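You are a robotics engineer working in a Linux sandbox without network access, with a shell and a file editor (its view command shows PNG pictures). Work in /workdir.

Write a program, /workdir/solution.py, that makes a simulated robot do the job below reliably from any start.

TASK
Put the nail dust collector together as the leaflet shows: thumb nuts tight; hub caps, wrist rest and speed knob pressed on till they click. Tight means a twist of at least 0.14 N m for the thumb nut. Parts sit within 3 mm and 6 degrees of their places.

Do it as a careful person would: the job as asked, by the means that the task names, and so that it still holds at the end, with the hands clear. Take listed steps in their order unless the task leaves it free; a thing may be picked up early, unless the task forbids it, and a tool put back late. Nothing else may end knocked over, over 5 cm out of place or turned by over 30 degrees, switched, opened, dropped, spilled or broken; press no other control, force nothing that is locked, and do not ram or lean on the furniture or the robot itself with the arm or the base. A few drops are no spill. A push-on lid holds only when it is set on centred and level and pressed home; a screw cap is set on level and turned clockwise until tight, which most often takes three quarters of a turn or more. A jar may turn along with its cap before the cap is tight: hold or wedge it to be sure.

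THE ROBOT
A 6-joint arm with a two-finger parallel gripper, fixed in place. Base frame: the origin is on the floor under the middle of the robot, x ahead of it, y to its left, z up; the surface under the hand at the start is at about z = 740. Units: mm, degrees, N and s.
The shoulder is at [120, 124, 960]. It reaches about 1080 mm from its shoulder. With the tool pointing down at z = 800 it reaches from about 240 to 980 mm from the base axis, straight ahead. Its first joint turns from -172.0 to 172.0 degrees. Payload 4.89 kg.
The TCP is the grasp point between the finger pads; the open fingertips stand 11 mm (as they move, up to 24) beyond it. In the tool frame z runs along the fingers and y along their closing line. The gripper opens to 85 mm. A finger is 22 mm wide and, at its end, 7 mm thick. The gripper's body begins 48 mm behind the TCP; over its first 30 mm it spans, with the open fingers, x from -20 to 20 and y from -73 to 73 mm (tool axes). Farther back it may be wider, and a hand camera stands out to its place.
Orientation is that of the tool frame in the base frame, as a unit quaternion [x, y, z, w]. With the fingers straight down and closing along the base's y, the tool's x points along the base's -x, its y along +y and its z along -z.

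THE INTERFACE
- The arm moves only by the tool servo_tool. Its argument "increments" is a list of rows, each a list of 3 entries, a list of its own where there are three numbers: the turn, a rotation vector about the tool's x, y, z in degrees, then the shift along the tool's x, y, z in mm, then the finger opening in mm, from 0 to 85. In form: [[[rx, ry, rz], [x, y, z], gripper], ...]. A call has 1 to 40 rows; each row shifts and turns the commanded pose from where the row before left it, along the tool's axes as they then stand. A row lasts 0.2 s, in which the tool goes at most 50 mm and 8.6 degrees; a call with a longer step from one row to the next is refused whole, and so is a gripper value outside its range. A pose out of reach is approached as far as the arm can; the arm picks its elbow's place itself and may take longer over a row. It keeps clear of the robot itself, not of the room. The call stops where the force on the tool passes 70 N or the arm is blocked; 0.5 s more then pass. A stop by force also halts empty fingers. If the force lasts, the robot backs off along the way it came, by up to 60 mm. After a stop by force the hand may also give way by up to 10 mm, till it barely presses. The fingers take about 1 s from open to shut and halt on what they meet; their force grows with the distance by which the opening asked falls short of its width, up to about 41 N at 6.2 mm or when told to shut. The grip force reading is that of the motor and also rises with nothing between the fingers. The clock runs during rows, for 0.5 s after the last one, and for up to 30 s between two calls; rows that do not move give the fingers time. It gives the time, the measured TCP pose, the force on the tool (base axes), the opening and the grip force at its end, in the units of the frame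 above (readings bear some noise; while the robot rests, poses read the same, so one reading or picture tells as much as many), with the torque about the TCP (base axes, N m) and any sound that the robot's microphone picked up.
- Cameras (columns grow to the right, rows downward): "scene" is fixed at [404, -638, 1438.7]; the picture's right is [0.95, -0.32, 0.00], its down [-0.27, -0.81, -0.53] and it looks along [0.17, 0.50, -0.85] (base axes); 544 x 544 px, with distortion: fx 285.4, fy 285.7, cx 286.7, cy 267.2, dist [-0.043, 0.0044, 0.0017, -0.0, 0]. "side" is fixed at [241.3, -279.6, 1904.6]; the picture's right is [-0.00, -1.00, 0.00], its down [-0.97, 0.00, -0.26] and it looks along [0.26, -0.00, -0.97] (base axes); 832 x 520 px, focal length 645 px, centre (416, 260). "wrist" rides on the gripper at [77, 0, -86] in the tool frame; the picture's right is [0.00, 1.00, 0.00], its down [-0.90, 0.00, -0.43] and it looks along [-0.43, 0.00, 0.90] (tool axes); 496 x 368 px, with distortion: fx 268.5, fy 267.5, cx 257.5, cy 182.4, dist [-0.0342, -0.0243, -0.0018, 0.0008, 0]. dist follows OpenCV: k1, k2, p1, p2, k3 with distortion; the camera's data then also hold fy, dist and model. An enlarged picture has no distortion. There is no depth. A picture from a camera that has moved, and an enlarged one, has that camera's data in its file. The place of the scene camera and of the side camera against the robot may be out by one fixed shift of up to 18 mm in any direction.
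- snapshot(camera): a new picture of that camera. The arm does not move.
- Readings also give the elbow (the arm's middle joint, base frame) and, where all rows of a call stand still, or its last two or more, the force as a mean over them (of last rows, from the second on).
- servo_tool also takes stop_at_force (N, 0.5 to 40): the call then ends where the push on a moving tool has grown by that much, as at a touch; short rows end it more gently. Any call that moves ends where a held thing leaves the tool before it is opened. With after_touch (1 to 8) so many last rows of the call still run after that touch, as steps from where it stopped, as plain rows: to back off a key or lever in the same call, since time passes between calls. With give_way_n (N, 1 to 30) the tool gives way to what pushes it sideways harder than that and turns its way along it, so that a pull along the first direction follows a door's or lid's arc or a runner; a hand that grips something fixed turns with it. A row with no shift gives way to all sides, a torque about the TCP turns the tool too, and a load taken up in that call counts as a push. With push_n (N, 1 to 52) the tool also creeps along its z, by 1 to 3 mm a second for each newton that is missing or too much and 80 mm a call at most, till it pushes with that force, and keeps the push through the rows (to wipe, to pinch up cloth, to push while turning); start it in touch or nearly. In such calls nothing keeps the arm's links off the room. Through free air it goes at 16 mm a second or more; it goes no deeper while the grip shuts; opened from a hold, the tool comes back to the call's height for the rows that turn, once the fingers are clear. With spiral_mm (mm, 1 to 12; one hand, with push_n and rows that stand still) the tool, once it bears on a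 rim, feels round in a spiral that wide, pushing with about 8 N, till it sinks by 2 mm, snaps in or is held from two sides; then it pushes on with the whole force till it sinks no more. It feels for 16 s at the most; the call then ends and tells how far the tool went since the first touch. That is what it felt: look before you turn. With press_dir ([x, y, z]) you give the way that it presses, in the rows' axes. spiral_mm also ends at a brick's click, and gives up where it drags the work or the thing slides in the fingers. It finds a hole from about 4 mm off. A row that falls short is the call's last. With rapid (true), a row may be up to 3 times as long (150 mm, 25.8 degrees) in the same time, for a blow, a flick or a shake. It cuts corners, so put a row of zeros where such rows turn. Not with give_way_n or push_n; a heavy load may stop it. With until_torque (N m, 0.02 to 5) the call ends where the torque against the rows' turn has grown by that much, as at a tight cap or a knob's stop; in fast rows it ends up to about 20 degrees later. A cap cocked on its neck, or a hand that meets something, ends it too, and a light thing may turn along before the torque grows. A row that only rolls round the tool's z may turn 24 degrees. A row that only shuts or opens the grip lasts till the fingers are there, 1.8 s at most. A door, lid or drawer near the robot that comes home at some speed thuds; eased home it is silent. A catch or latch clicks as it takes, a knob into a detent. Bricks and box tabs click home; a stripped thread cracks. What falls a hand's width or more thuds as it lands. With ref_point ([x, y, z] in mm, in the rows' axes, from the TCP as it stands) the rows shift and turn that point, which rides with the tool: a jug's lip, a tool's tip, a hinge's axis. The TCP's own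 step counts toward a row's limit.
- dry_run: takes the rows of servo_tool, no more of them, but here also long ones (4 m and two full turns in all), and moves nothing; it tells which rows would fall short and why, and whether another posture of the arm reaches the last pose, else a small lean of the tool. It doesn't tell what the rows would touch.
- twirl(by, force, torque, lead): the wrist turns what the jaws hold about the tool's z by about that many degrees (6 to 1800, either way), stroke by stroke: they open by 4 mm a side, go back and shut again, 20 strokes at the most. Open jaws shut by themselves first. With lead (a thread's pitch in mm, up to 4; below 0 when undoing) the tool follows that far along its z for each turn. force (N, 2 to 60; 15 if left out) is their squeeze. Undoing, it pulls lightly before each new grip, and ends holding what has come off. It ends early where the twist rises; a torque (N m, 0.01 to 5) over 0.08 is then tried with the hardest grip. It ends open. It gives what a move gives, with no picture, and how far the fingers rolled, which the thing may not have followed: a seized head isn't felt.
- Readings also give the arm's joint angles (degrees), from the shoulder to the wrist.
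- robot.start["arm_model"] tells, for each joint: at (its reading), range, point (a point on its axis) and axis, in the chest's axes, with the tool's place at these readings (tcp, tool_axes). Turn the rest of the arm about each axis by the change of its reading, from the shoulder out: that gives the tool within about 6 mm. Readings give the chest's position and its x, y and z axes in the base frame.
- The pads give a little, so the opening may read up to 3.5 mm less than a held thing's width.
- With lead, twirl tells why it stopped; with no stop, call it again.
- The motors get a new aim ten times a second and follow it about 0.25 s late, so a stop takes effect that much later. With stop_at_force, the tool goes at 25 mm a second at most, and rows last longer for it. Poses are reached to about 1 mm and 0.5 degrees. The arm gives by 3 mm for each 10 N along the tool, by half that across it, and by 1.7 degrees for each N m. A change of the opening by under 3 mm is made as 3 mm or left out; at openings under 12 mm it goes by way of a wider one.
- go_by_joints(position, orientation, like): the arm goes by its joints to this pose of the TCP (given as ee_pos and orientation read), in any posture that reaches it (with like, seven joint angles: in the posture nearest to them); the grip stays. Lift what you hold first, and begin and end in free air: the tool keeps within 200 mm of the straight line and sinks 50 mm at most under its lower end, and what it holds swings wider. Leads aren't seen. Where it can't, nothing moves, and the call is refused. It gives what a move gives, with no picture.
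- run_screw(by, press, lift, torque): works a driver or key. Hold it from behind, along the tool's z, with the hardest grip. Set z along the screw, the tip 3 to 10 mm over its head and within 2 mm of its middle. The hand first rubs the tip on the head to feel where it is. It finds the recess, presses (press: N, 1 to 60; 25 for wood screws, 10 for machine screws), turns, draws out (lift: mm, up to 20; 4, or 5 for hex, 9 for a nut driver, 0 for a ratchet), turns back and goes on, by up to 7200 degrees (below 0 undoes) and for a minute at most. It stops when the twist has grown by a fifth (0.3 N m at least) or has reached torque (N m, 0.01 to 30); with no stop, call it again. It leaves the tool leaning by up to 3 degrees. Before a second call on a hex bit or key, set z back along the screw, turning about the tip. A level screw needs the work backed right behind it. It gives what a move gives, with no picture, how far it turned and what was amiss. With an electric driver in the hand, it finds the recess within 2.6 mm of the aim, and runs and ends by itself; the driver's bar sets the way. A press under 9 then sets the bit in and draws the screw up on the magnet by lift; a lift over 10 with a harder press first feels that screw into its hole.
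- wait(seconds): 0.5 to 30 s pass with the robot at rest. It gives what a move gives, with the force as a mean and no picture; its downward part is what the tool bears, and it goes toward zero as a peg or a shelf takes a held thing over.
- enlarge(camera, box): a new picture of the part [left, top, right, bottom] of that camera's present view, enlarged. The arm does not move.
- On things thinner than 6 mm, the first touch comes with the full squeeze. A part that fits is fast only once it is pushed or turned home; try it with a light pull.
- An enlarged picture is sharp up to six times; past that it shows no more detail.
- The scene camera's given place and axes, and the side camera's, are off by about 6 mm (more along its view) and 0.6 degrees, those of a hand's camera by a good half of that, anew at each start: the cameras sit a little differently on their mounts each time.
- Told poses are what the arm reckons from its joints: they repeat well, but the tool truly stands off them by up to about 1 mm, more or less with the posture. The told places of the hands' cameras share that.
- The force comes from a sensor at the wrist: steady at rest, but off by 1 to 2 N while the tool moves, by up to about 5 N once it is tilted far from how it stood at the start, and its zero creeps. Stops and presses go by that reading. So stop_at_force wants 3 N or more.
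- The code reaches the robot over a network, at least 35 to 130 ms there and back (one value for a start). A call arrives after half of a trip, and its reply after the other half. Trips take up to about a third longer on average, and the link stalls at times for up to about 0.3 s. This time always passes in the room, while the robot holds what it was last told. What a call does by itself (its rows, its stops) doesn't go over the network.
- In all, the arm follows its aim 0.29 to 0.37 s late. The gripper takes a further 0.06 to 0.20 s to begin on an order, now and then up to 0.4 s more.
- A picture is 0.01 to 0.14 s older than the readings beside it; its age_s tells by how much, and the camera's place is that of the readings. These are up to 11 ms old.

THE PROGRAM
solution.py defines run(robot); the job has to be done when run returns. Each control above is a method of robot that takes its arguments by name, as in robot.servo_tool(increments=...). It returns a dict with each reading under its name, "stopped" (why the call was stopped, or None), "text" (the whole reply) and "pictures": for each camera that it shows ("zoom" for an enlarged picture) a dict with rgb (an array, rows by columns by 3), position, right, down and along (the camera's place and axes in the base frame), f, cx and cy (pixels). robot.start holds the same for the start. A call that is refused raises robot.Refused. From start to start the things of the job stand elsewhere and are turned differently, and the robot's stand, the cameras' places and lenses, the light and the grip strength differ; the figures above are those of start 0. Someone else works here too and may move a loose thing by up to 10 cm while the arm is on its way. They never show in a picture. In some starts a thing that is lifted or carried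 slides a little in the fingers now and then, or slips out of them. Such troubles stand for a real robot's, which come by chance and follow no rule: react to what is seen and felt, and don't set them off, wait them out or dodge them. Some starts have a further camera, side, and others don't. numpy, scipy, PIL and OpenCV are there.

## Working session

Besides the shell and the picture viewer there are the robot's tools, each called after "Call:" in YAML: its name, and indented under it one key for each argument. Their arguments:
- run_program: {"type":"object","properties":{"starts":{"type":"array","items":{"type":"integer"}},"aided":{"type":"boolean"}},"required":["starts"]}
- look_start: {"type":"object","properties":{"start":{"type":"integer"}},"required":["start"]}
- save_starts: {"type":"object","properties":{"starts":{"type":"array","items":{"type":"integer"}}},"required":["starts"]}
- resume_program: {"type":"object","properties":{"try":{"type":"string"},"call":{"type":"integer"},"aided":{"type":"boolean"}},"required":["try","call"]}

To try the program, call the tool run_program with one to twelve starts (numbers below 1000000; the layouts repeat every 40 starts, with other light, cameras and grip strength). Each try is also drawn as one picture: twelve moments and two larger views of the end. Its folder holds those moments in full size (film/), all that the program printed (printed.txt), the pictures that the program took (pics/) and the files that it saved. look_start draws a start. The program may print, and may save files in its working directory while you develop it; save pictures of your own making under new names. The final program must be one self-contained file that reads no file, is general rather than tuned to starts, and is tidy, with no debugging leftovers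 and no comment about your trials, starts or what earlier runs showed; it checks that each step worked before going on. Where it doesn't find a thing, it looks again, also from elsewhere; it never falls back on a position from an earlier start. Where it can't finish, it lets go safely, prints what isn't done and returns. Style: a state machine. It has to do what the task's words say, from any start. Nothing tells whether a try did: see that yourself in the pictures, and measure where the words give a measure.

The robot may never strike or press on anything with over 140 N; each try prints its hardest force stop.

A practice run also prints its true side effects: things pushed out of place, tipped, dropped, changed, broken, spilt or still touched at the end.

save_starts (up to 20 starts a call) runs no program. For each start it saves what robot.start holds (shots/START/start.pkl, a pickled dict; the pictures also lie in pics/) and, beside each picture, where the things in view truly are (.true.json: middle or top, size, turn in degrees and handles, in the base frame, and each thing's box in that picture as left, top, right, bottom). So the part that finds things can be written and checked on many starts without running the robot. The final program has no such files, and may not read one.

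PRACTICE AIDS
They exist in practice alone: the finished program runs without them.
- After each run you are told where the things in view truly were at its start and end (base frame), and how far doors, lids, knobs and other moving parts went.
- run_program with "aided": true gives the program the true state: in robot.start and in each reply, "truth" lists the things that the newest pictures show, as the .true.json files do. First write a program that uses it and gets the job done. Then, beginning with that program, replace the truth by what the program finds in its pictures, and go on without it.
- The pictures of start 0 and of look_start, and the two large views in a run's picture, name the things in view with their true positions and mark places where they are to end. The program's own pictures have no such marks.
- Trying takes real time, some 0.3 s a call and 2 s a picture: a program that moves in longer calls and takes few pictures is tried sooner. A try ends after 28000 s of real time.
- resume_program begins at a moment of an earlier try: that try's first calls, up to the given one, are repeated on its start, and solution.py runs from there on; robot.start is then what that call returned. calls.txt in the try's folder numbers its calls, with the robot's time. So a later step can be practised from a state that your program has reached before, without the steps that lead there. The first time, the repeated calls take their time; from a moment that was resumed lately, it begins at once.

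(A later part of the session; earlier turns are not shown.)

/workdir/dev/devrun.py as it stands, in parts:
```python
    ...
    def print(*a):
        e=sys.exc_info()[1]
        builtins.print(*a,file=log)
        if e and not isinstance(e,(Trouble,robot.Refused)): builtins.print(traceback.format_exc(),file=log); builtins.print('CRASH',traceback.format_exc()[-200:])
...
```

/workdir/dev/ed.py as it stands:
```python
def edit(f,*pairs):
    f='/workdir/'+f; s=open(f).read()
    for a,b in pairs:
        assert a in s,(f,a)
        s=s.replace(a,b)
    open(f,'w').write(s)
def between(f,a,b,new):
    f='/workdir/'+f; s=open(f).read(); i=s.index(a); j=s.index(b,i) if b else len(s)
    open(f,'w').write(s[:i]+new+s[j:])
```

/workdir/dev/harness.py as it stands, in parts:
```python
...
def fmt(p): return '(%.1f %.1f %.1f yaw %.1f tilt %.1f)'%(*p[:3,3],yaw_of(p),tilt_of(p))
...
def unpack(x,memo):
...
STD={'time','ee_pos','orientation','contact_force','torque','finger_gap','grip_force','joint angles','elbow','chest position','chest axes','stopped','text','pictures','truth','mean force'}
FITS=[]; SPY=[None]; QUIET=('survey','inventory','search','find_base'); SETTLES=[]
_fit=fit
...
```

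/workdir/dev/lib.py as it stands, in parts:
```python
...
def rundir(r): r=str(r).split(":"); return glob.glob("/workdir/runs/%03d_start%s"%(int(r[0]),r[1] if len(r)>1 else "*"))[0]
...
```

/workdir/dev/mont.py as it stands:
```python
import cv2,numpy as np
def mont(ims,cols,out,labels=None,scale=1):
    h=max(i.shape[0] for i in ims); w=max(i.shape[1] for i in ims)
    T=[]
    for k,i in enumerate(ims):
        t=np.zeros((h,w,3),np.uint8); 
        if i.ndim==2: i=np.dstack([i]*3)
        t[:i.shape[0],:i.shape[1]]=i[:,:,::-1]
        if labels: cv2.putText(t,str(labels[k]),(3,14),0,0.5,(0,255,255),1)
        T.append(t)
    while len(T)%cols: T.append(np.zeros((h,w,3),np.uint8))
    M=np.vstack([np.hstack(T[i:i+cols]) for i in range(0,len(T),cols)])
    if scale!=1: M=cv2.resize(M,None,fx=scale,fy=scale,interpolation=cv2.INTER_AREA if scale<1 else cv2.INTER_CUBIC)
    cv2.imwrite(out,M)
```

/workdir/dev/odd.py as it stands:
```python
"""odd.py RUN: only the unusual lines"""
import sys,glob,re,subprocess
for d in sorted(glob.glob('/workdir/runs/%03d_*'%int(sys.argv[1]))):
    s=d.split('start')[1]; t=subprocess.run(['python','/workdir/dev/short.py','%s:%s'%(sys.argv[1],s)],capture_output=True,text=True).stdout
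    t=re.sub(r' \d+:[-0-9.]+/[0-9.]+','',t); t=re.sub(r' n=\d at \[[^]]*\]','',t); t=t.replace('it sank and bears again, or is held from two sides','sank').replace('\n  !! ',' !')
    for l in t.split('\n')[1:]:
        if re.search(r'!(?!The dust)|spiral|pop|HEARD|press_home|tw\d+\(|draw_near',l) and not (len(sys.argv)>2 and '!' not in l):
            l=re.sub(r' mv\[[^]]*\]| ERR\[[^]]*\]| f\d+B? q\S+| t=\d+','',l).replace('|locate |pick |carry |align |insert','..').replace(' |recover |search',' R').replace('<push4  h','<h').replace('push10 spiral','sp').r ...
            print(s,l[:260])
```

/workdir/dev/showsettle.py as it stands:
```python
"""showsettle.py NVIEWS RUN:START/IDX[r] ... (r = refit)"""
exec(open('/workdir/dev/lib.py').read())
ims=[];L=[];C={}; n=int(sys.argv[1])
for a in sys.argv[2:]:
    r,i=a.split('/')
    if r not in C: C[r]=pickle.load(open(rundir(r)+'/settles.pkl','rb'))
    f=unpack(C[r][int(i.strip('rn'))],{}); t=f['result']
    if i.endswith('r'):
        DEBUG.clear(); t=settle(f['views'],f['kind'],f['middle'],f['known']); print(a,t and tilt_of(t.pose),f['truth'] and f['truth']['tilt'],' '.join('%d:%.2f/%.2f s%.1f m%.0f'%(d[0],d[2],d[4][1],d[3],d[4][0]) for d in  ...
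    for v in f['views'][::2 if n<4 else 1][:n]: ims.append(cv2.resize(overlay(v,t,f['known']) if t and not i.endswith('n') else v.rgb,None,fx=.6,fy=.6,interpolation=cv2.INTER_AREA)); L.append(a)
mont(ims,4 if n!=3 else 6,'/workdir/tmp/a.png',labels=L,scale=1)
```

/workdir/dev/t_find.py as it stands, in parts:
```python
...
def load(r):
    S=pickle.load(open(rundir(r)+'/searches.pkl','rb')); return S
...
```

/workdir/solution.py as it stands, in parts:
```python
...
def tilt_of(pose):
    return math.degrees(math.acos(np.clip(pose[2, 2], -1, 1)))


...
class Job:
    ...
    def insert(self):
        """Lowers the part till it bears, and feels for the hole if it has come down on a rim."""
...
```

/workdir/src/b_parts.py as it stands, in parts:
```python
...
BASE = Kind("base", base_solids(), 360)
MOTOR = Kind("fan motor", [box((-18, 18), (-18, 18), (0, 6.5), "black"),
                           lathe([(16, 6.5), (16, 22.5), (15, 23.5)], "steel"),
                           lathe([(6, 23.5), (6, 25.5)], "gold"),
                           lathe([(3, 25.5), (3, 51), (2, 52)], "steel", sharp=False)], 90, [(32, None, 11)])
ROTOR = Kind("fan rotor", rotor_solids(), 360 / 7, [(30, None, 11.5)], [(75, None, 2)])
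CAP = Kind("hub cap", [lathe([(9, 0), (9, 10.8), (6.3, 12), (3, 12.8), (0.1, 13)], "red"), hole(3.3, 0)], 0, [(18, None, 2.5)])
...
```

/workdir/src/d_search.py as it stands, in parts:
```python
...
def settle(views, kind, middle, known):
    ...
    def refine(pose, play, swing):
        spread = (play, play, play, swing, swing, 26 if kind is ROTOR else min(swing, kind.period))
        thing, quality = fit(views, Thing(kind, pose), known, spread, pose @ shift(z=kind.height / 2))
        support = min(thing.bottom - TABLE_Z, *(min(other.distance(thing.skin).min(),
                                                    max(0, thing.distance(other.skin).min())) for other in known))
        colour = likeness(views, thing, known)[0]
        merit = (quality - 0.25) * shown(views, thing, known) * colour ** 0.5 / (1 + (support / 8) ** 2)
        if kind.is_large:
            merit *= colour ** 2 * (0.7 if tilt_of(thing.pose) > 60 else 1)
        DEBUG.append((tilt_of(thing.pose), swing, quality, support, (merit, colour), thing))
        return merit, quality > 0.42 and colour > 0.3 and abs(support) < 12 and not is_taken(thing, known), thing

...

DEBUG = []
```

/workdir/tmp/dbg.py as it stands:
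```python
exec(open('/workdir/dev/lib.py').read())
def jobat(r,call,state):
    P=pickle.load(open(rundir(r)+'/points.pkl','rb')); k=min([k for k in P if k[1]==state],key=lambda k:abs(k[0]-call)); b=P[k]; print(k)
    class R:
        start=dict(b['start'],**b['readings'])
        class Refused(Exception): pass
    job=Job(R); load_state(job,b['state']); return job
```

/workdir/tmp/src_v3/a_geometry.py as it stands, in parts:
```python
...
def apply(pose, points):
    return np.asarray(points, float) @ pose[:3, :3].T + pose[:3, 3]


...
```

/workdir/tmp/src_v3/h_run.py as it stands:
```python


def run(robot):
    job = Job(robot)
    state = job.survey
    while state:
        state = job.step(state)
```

```bash
cd /workdir; cat dev/lib.py; cat > tmp/capson.py <<'E'
exec(open('/workdir/tmp/dbg.py').read())
for s in (20,24,27,31,34,39):
    r='23:%d'%s
    S=pickle.load(open(rundir(r)+'/settles.pkl','rb'))
    d=unpack(S[-1],{})
    base=[t for t in d['known'] if t.kind is BASE][0]
    p=d['result']; L=inv(base.pose)@p.pose
    print(s,p.kind.name,'mid',apply(inv(base.pose),p.middle).round(1),'axis',L[:3,2].round(2),'base',fmt(base.pose),[ (t.kind.name,apply(inv(base.pose),t.place).round()) for t in d['known'] if t.kind in(MOTOR,ROTOR,CAP) and norm(t.place-base.place)<130])
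E
python tmp/capson.py; python dev/showsettle.py 3 23:20/3 23:24/5 23:31/4 23:39/4
```

```text
import sys,glob; sys.path.insert(0,'/workdir/dev')
for f in sorted(glob.glob('/workdir/src/[a-g]_*.py'))+['/workdir/dev/harness.py']: exec(compile(open(f).read(),f,'exec'))
from mont import mont
def rundir(r): r=str(r).split(":"); return glob.glob("/workdir/runs/%03d_start%s"%(int(r[0]),r[1] if len(r)>1 else "*"))[0]
def loadfits(r): return [unpack(f,{}) for f in pickle.load(open(rundir(r)+'/fits.pkl','rb'))]
import json
def loadview(p,mount=None,gap=85):
    d=json.load(open(p.replace('.png','.json'))); d['rgb']=cv2.imread(p)[:,:,::-1].copy(); v=View(d,np.eye(4) if mount is None else mount,table_colour(hues_of(cv2.imread(p.rsplit('/',1)[0]+'/000_wrist.png')[:,:,::-1].copy()))); v.hiding=[Thing(hand_kind(gap),v.told@inv(CAMERA))]; return v
def surveyviews(d): return [loadview(p) for p in sorted(glob.glob(d+'/pics/*_wrist.png'))[1:7]]
20 hub cap mid [80.5  4.1 21.2] axis [-0.22  0.98  0.02] base (625.6 -393.2 740.0 yaw -91.4 tilt 0.0) [('fan motor', array([46., 27., 12.])), ('fan motor', array([-46.,  27.,  12.])), ('fan rotor', array([46., 27., 38.])), ('fan rotor', array([-46.,  27.,  38.]))]
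24 hub cap mid [103.4 -17.1  21.3] axis [-0.75 -0.66  0.1 ] base (679.5 -284.1 740.4 yaw -109.0 tilt 0.0) [('fan motor', array([46., 27., 12.])), ('fan motor', array([-46.,  27.,  12.])), ('fan rotor', array([46., 27., 38.])), ('fan rotor', array([-46.,  27.,  38.])), ('hub cap', array([46., 27., 56.]))]
27 hub cap mid [ 4.2 -0.3 18.2] axis [-0.02  0.03 -1.  ] base (704.5 -360.2 740.2 yaw -90.2 tilt 0.0) [('fan motor', array([46., 27., 12.])), ('fan motor', array([-46.,  27.,  12.])), ('fan rotor', array([46., 27., 38.])), ('fan rotor', array([-46.,  27.,  38.]))]
31 hub cap mid [ 87.  -19.5  20.9] axis [-0.98 -0.21  0.02] base (575.1 -420.6 740.5 yaw -176.3 tilt 0.0) [('fan motor', array([46., 27., 12.])), ('fan motor', array([-46.,  27.,  12.])), ('fan rotor', array([46., 27., 38.])), ('fan rotor', array([-46.,  27.,  38.]))]
34 hub cap mid [ 29.7 -21.9  21.1] axis [ 0.34 -0.94  0.1 ] base (643.6 -375.9 739.7 yaw -97.7 tilt 0.0) [('fan motor', array([46., 27., 12.])), ('fan motor', array([-46.,  27.,  12.])), ('fan rotor', array([46., 27., 38.])), ('fan rotor', array([-46.,  27.,  38.]))]
39 hub cap mid [77.2  6.8 21.3] axis [-0.73 -0.68 -0.02] base (619.9 -336.2 739.6 yaw -88.5 tilt 0.0) [('fan motor', array([46., 27., 12.])), ('fan motor', array([-46.,  27.,  12.])), ('fan rotor', array([46., 27., 38.])), ('fan rotor', array([-46.,  27.,  38.]))]
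```

View /workdir/tmp/a.png

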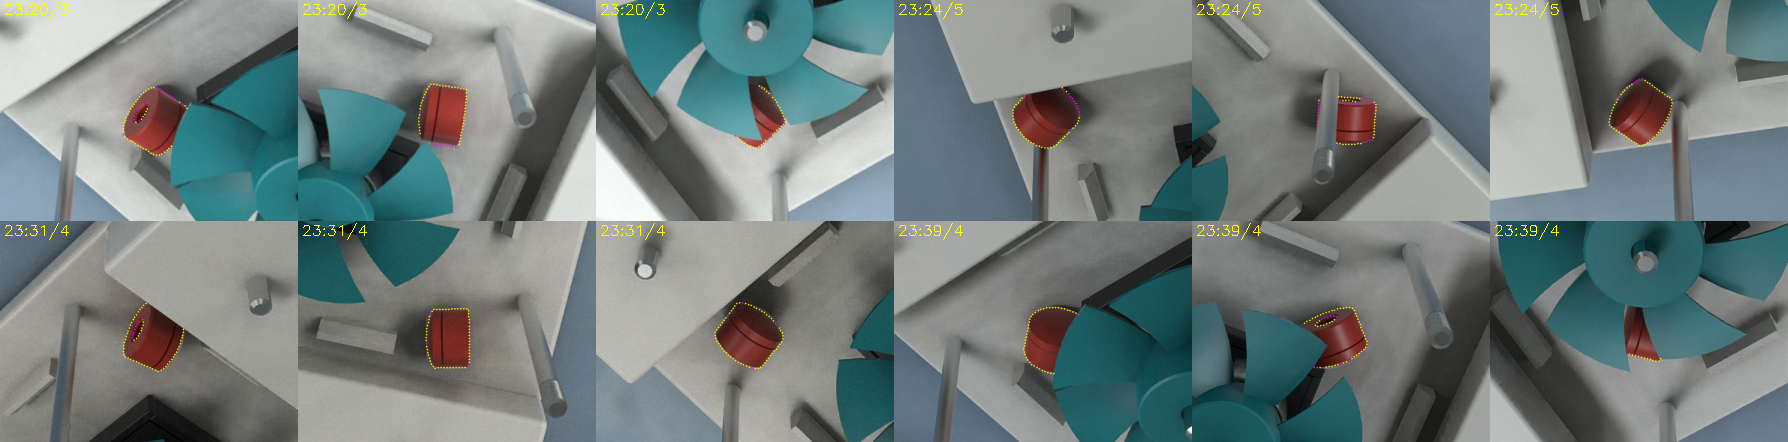

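```bash
cd /workdir; ls runs | sed 's/_start/:/' | awk -F: '{a[$1]=a[$1]" "$2} END{for(k in a) print k, a[k]}' | sort; grep -l "slipped" runs/*/log.txt runs/*/printed.txt 2>/dev/null | sed 's/\/[a-z]*.txt//' | sort -u | tr '\n' ' '; echo; grep -h "slipped" runs/*/printed.txt | sed 's/^ *//' | cut -c1-70 | sort | uniq -c | sort -rn; python dev/odd.py 22 x | cut -c1-260
```

```text
003  2
004  2
005  4
006  7
007  12
008  7
009  7
010  7
011  12 19 32 33
012  12
013  0 10 13 14 15 22 23 25 29 30 35 38
014  17 21 26 38 8
015  17 23 36
016  0 12 19 21 29 7
017  41 42 43 44 45 46 47 48 49 50 51 53
018  51 54 55 56 57 58
019  59
020  10 2 4 8
021  1 11 16 18 3 5 6 9
022  60 61 62 63 64 65 66 67 68 69 70 71
023  20 24 27 28 31 34 37 39
runs/016_start7 runs/017_start43 runs/017_start46 runs/018_start54 runs/021_start5 runs/021_start9 runs/022_start60 runs/022_start62 runs/022_start64 runs/022_start68 runs/022_start69 runs/022_start70 
60 #203 grille |locate |pick |set_down lean 30 <the held thing left the tool h33.3> !set_down: the grille slipped out of the fingers R st7/7 !settle0 grille -> tilt 0 z 0 true tilt 0 err [ 0.8 -0.7 0. ] 18s
62 #110 fan rotor |locate |pick |carry <the held thing left the tool h54.1> !carry: the fan rotor slipped out of the fingers R st12/12 !settle0 fan rotor -> tilt 0 z -0 true tilt 0 err [-0. 0.3 0. ] 49s
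62 #208 fan duct |locate |pick |carry <the held thing left the tool h114.1> !carry: the fan duct slipped out of the fingers R st9/9 !settle1 fan duct -> tilt 0 z 0 true tilt 0 err [ 0.2 -0.1 0.5] 30s
62 #462 wrist rest |locate |pick !pick: the fingers didn't close on the wrist rest (gap 35) R st1/1 !settle2 wrist rest -> tilt 0 z 0 true tilt 0 err [0.4 0.4 0. ] 12s
63 #186 grille |locate |draw_near <h> <push15  h> |search st7/7 !settle0 grille -> tilt 0 z 0 true tilt 0 err [ 1. -0.8 0. ] 18s
64 #108 hub cap |locate |pick |carry <the held thing left the tool h75.2 thud> !carry: the hub cap slipped out of the fingers R st10/11 !settle0 hub cap -> tilt 86 z -1 true tilt 85 err [-1. -1.2 -0.3] 26s st11/11 !settle1 thumb nut -> tilt 0 z -0 true tilt 0 
64 #168 hub cap |locate |pick |set_down lean 45 <h-49.4> |search st11/11 !settle2 hub cap -> tilt 0 z -0 true tilt 0 err [-0.2 -1.6 0.5] 12s
65 #104 fan rotor |locate !locate: the fan rotor isn't where it was seen R st12/12 !settle0 fan rotor -> tilt 0 z -0 true tilt 0 err [ 1. -0.1 0. ] 38s
66 #188 grille |locate |draw_near <h> <push15  h> |search st7/7 !settle0 grille -> tilt 0 z 0 true tilt 0 err [0.4 0.5 0. ] 23s
67 #184 grille |locate |draw_near <h> <push15  h> |search st7/7 !settle0 grille -> tilt 0 z 0 true tilt 0 err [1.1 0.3 0. ] 19s
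68 #80 fan rotor |locate |pick |carry <the held thing left the tool h109.2> !carry: the fan rotor slipped out of the fingers R st11/12 !settle0 fan rotor -> tilt 22 z 0 true tilt 22 err [-0.4 -0.2 -0.3] 55s
68 #116 fan rotor |locate |pick |set_down lean 0 <h-38.1> |search st12/12 !settle1 fan rotor -> tilt 0 z -0 true tilt 0 err [-0.4 0.5 0. ] 36s
68 #261 grille |locate |pick |carry <the held thing left the tool h5.8> !carry: the grille slipped out of the fingers R st7/7 !settle2 grille -> tilt 0 z 0 true tilt 0 err [ 0.7 -0.1 0. ] 7s
68 #297 grille .. <h12.6> <sp sank h5.6> <h5.6> |align |insert <h12.1> <sp sank h5.2> <h5.2> !insert: the grille doesn't go in |recover |set_down lean 0
68 #479 speed knob |locate |pick |carry <the held thing left the tool h40.1> !carry: the speed knob slipped out of the fingers R st2/2 !settle3 speed knob -> tilt 0 z -0 true tilt 0 err [-0.2 0.7 0. ] 7s
69 #222 grille |locate |draw_near <h> <push15  h> |search st7/7 !settle0 grille -> tilt 0 z 0 true tilt 0 err [ 1.4 -1.1 0. ] 7s
69 #268 grille |locate |pick |carry <the held thing left the tool h3.6> !carry: the grille slipped out of the fingers R st7/7 !settle1 grille -> tilt 0 z 0 true tilt 0 err [ 0.8 -0.5 0. ] 6s
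69 #478 wrist rest .. <h10.2> <push10  h1.2> <h1.2> |press height 1.2 <push30  h-0.4 snap> <h-0.4> |release height -0.4 |check !check: the wrist rest doesn't sit in its place R
70 #378 speed knob |locate |pick <the held thing left the tool h-13.4> !pick: the speed knob slipped out of the fingers R st2/2 !settle0 speed knob -> tilt 0 z -0 true tilt 0 err [1.1 0.6 0. ] 5s
71 #26 fan motor |locate |pick !pick: the fingers didn't close on the fan motor (gap 22) R st15/15 !settle0 fan motor -> tilt 0 z 0 true tilt 0 err [ 0.7 -0.9 0. ] 15s
```

```bash
cd /workdir; cat > tmp/slips.py <<'E'
exec(open('/workdir/tmp/dbg.py').read())
import re
for d in sorted(glob.glob('/workdir/runs/0*_start*')):
    n=int(d.split('/')[-1][:3])
    if n<11: continue
    f=d+'/log.txt'
    try: L=open(f).read().split('\n')
    except: continue
    for i,l in enumerate(L):
        if 'left the tool' in l and '#' in l:
            prev=[x for x in L[max(0,i-6):i]]
            if any('CHAOS' in x for x in prev): continue
            st=[x for x in L[:i] if re.match(r'^[#\[]?\d*.*(pick|carry|set_down|insert|recover|align)',x) and not x.startswith('   ')][-1]
            print(d.split('/')[-1],st[:70],'|',l.strip()[:170])
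E
python tmp/slips.py
```

```text
016_start7 #323 carry speed knob t=1346 real=1171   | #324 servo_tool {} z=814.1 F=[0.5, 1.0, -0.3] T=[-0.15, 0.05, 0.03] gap=16.0 stop=row 6: the held thing left the tool {'h': 13.3}
017_start43 #30 pick fan motor t=69 real=128   | #34 servo_tool {} z=794.6 F=[0.0, -0.1, 0.7] T=[0.03, 0.01, -0.01] gap=22.4 stop=row 6: the held thing left the tool {'h': 7.9}
017_start43 #94 carry fan rotor t=194 real=225   | #95 servo_tool {} z=923.5 F=[0.1, -0.7, 1.5] T=[0.11, 0.01, 0.0] gap=17.6 stop=row 10: the held thing left the tool {'heard': 'thud', 'h': 109.9}
017_start46 #390 pick wrist rest t=1381 real=1412   | #394 servo_tool {} z=821.3 F=[-0.1, -0.8, -1.5] T=[0.13, 0.0, -0.07] gap=35.3 stop=row 5: the held thing left the tool {'h': -14.4}
017_start53 #377 insert speed knob t=1328 real=1338   | #390 servo_tool {} z=835.2 F=[-0.4, 0.4, 0.1] T=[-0.04, -0.03, -0.02] gap=0.0 stop=row 3: the held thing left the tool {}
018_start54 #54 carry filter t=118 real=93   | #55 servo_tool {} z=918.3 F=[0.8, 0.1, 0.7] T=[-0.04, 0.12, 0.0] gap=0.0 stop=row 25: the held thing left the tool {'h': 69.2}
021_start5 #192 carry filter t=558 real=629   | #193 servo_tool {} z=919.1 F=[0.7, 0.2, 0.2] T=[-0.04, 0.08, 0.0] gap=0.0 stop=row 11: the held thing left the tool {'heard': 'thud', 'h': 70.6}
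021_start9 #219 pick fan duct t=705 real=889   | #223 servo_tool {'stop_at_force': 15} z=871.2 F=[1.6, 0.4, -0.7] T=[-0.07, 0.22, -0.04] gap=0.0 stop=row 3: the held thing left the tool {'h': 51.5}
022_start60 #211 set_down grille t=431 real=510  lean 30 | #212 servo_tool {} z=895.0 F=[-0.9, -1.0, 0.0] T=[0.16, -0.14, 0.07] gap=2.0 stop=row 23: the held thing left the tool {'h': 33.3}
022_start62 #118 carry fan rotor t=268 real=306   | #119 servo_tool {} z=867.0 F=[0.0, 0.1, -0.1] T=[-0.02, 0.02, 0.0] gap=20.1 stop=row 4: the held thing left the tool {'h': 54.1}
022_start62 #216 carry fan duct t=477 real=574   | #217 servo_tool {} z=936.0 F=[0.2, 0.6, -0.2] T=[-0.1, 0.03, 0.01] gap=0.0 stop=row 7: the held thing left the tool {'h': 114.1}
022_start64 #116 carry hub cap t=245 real=283   | #117 servo_tool {} z=897.9 F=[-0.2, 0.4, 0.2] T=[-0.06, 0.0, -0.01] gap=7.2 stop=row 8: the held thing left the tool {'heard': 'thud', 'h': 75.2}
022_start68 #88 carry fan rotor t=187 real=240   | #89 servo_tool {} z=922.9 F=[0.1, 0.3, 0.3] T=[-0.04, -0.01, -0.02] gap=19.9 stop=row 25: the held thing left the tool {'h': 109.2}
022_start68 #269 carry grille t=612 real=747   | #270 servo_tool {} z=870.1 F=[0.1, 0.3, -0.2] T=[-0.03, 0.03, -0.01] gap=2.3 stop=row 5: the held thing left the tool {'h': 5.8}
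022_start68 #487 carry speed knob t=1678 real=1690   | #488 servo_tool {} z=841.3 F=[0.2, -0.1, 0.0] T=[0.02, 0.02, -0.01] gap=16.4 stop=row 6: the held thing left the tool {'h': 40.1}
022_start69 #276 carry grille t=625 real=740   | #277 servo_tool {} z=864.6 F=[0.8, 0.0, 0.5] T=[0.0, 0.11, 0.01] gap=38.4 stop=row 5: the held thing left the tool {'h': 3.6}
022_start70 #382 pick speed knob t=1393 real=1487   | #386 servo_tool {} z=788.1 F=[0.8, 0.0, 0.9] T=[-0.02, 0.11, -0.01] gap=16.4 stop=row 6: the held thing left the tool {'h': -13.4}
```

```bash
cd /workdir; cat build.py; cat dev/devrun.py; cat dev/t_settle.py
```

```text
"""build.py final | dev [--truth] [--resume RUN CALL [STATE]] [--stop EXPR]"""
import sys,glob,pickle,zlib,base64
a=sys.argv[1:]; src=''.join(open(f).read() for f in sorted(glob.glob('/workdir/src/[a-g]_*.py')))
if a[0]=='final': out=src+open('/workdir/src/h_run.py').read()
else:
    res=''
    if '--resume' in a:
        i=a.index('--resume'); P=pickle.load(open(glob.glob('/workdir/runs/%s_*/points.pkl'%a[i+1])[0],'rb'))
        k=[k for k in P if k[0]==int(a[i+2]) and (len(a)<i+4 or a[i+3].startswith('--') or k[1]==a[i+3])][0]; print('resume',k)
        res=base64.b64encode(zlib.compress(pickle.dumps(P[k]))).decode()
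    stop='lambda job,state: '+a[a.index('--stop')+1] if '--stop' in a else 'None'
    out=src+open('/workdir/dev/harness.py').read()+'RESUME=%r\nSETBACKS=%s\nSTOP=%s\n'%(res,a[a.index('--setbacks')+1] if '--setbacks' in a else 24,stop)+open('/workdir/dev/devrun.py').read()
    if '--extra' in a: out+=open(a[a.index('--extra')+1]).read()
open('/workdir/solution.py','w').write(out); compile(out,'solution.py','exec'); print('built',len(out.split('\n')),'lines')

def truth_line(spy,kind):
    return ['%s c=%s yaw=%s tilt=%s'%(x['name'],x['centre'],x['yaw'],x['tilt']) for x in spy.truth if NAMES.get(x['name']) and globals()[NAMES[x['name']]].name==kind.name]
REAL=2700
def run(robot):
    global fit,print,settle
    import builtins; log=open('log.txt','w',buffering=1); import sys
    def print(*a):
        e=sys.exc_info()[1]
        builtins.print(*a,file=log)
        if e and not isinstance(e,(Trouble,robot.Refused)): builtins.print(traceback.format_exc(),file=log); builtins.print('CRASH',traceback.format_exc()[-200:])
    fit=logged_fit; settle=logged_settle
    blob=pickle.loads(zlib.decompress(base64.b64decode(RESUME))) if RESUME else None
    spy=Spy(robot,blob['call'] if blob else 0); SPY[:]=[spy,'']
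    if blob: spy.start=dict(blob['start'],**{k:v for k,v in robot.start.items() if k!='pictures'}); spy.start.update(blob['readings'])
    job=Job(spy); state=job.survey
    if blob: load_state(job,blob['state']); state=getattr(job,blob['next'])
    p=robot.start if not blob else blob['start']
    small=dict(p,pictures={'wrist':dict(p['pictures']['wrist'],rgb=np.zeros_like(p['pictures']['wrist']['rgb'])+(np.exp(inv(HUES)@job.eye.lens.table)-12).round().astype(np.uint8))}); small.pop('truth',None); small.pop('text',None)
    points={}; t0=time.time(); setbacks=0; searches=[]
    take=job.scout.take_stock
    def take_stock(views,patch):
        seats=job.scene.empty
        before=pack(dict(views=list(views),patch=patch,scene=dict(vars(job.scene)),todo=list(seats),call=spy.n,truth=spy.seen[-150:],whereabouts=job.whereabouts))
        r=take(views,patch); searches.append(before)
        print('   stock',len(job.scene.loose),'of',len(seats)); return r
    job.scout.take_stock=take_stock
    try:
        while state:
            SPY[1]=state.__name__
            points[spy.n,state.__name__]=dict(call=spy.n,next=state.__name__,state=save_state(job),start=small,readings={k:v for k,v in job.arm.reply.items() if k not in('truth','text','pictures')})
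            print('#%d %s %s t=%.0f real=%.0f'%(spy.n,state.__name__,job.scene.empty[0].kind.name if job.scene.empty else '',job.arm.reply['time'],time.time()-t0), 'height %.1f'%job.height() if job.arm.load and state.__name__ in('press','screw','release') else '', 'lean %d'%job.grasp.lean if state.__name__=='set_down' else '')
            setbacks+=state.__name__=='recover'
            if STOP and STOP(job,state): break
            if setbacks>SETBACKS or time.time()-t0>REAL: print('DEV ABORT'); break
            spy.job=job
            state=job.step(state)
    except Exception: print(traceback.format_exc()); builtins.print(traceback.format_exc()[-300:])
    builtins.print('END #%d'%spy.n,SPY[1],'left',len(job.scene.empty),'setbacks',setbacks)
    pickle.dump(SETTLES,open('settles.pkl','wb')); pickle.dump(points,open('points.pkl','wb')); pickle.dump(FITS,open('fits.pkl','wb')); pickle.dump(searches,open('searches.pkl','wb')); pickle.dump(spy.history,open('history.pkl','wb'))
"""t_settle.py RUN... : all logged settles that had the part near"""
exec(open('/workdir/dev/lib.py').read())
def jobs():
    for a in sys.argv[1:]:
        if '/' in a: r,i=a.split('/'); yield a,pickle.load(open(rundir(r)+'/settles.pkl','rb'))[int(i)]; continue
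        for d in sorted(glob.glob('/workdir/runs/%03d_*'%int(a))):
            seen=[]
            for f in sorted(glob.glob(d+'/drop*.pkl')):
                x=pickle.load(open(f,'rb'))
                if x['zoom'] and (x['truth']['tilt'] or x['truth']['foot_top_z'][0]>741): yield (f[-12:-4],dict(views=x['zoom'],kind=x['kind'],middle=np.add(x['truth']['centre'],(2.,-2,2)),scene=x['scene'],truth=x['truth']))
            for f in glob.glob(d+'/settles.pkl'):
                for i,x in enumerate(pickle.load(open(f,'rb'))):
                    t=x['truth']
                    if t and norm(x['middle']-t['centre'])<30 and (t['name'],tuple(t['centre'])) not in seen: seen.append((t['name'],tuple(t['centre']))); yield ('%s:%s/%d'%(a,d.split('start')[1],i),x)
def work(j):
    f=unpack(j[1],{}); DEBUG.clear(); x=f['truth']
    if 'scene' in f: sc=Scene(); vars(sc).update(f['scene']); f['known']=sc.things()
    t=settle(f['views'],f['kind'],f['middle'],f['known']); D=sorted([d for d in DEBUG if d[1]==4],key=lambda d:-d[4][0])
    ok=t and abs(tilt_of(t.pose)-x['tilt'])<7 and norm(t.middle-x['centre'])<3.5
    rival=next((d for d in D[1:] if D[0][-1].pose[:3,2]@d[-1].pose[:3,2]<.8),None)
    return '%s %s %s t%d: '%('ok ' if ok else 'BAD',j[0],f['kind'].name.split()[-1],x['tilt'])+'t%.0f e%.0f q%.2f c%.2f s%.0f'%(D[0][0],norm(D[0][-1].middle-x['centre']),D[0][2],D[0][4][1],D[0][3])+(' rival %.2f'%(rival[4][0]/D[0][4][0]) if rival else '')
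for o in multiprocessing.Pool(2).imap(work,jobs()): print(o,flush=True)
```

```bash
cd /workdir; cp -r src tmp/src_v4; python - <<'E'
import sys; sys.path.insert(0,'/workdir/dev')
from ed import *
edit('src/d_search.py',("        DEBUG.append((tilt_of(thing.pose), swing, quality, support, (merit, colour), thing))\n",""),("\n\nDEBUG = []\n","\n\n"))
open('dev/inject.py','w').write('''def inject(src):
    key="        return merit, quality > "
    return src.replace(key,"        DEBUG.append((tilt_of(thing.pose), swing, quality, support, (merit, colour), thing))\\n"+key)
''')
edit('build.py',("    out=src+open('/workdir/dev/harness.py')","    sys.path.insert(0,'/workdir/dev'); from inject import inject\n    out=inject(src)+open('/workdir/dev/harness.py')"))
edit('dev/lib.py',("exec(compile(open(f).read(),f,'exec'))","exec(compile(inject(open(f).read()),f,'exec'))"),("for f in sorted","from inject import inject\nfor f in sorted"))
edit('dev/harness.py',("FITS=[]; SPY","DEBUG=[]; FITS=[]; SPY"))
E
tail -5 src/d_search.py; python build.py final; grep -n "DEBUG" solution.py; cp solution.py tmp/final_v4.py; python -c "import ast;ast.parse(open('solution.py').read())"
```

```text
    if best.is_upright:
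        best.pose = flat(*best.middle[:2], TABLE_Z if best.is_on_table else best.place[2], yaw_of(best.pose))
    return best if is_there else None


built 1857 lines
```

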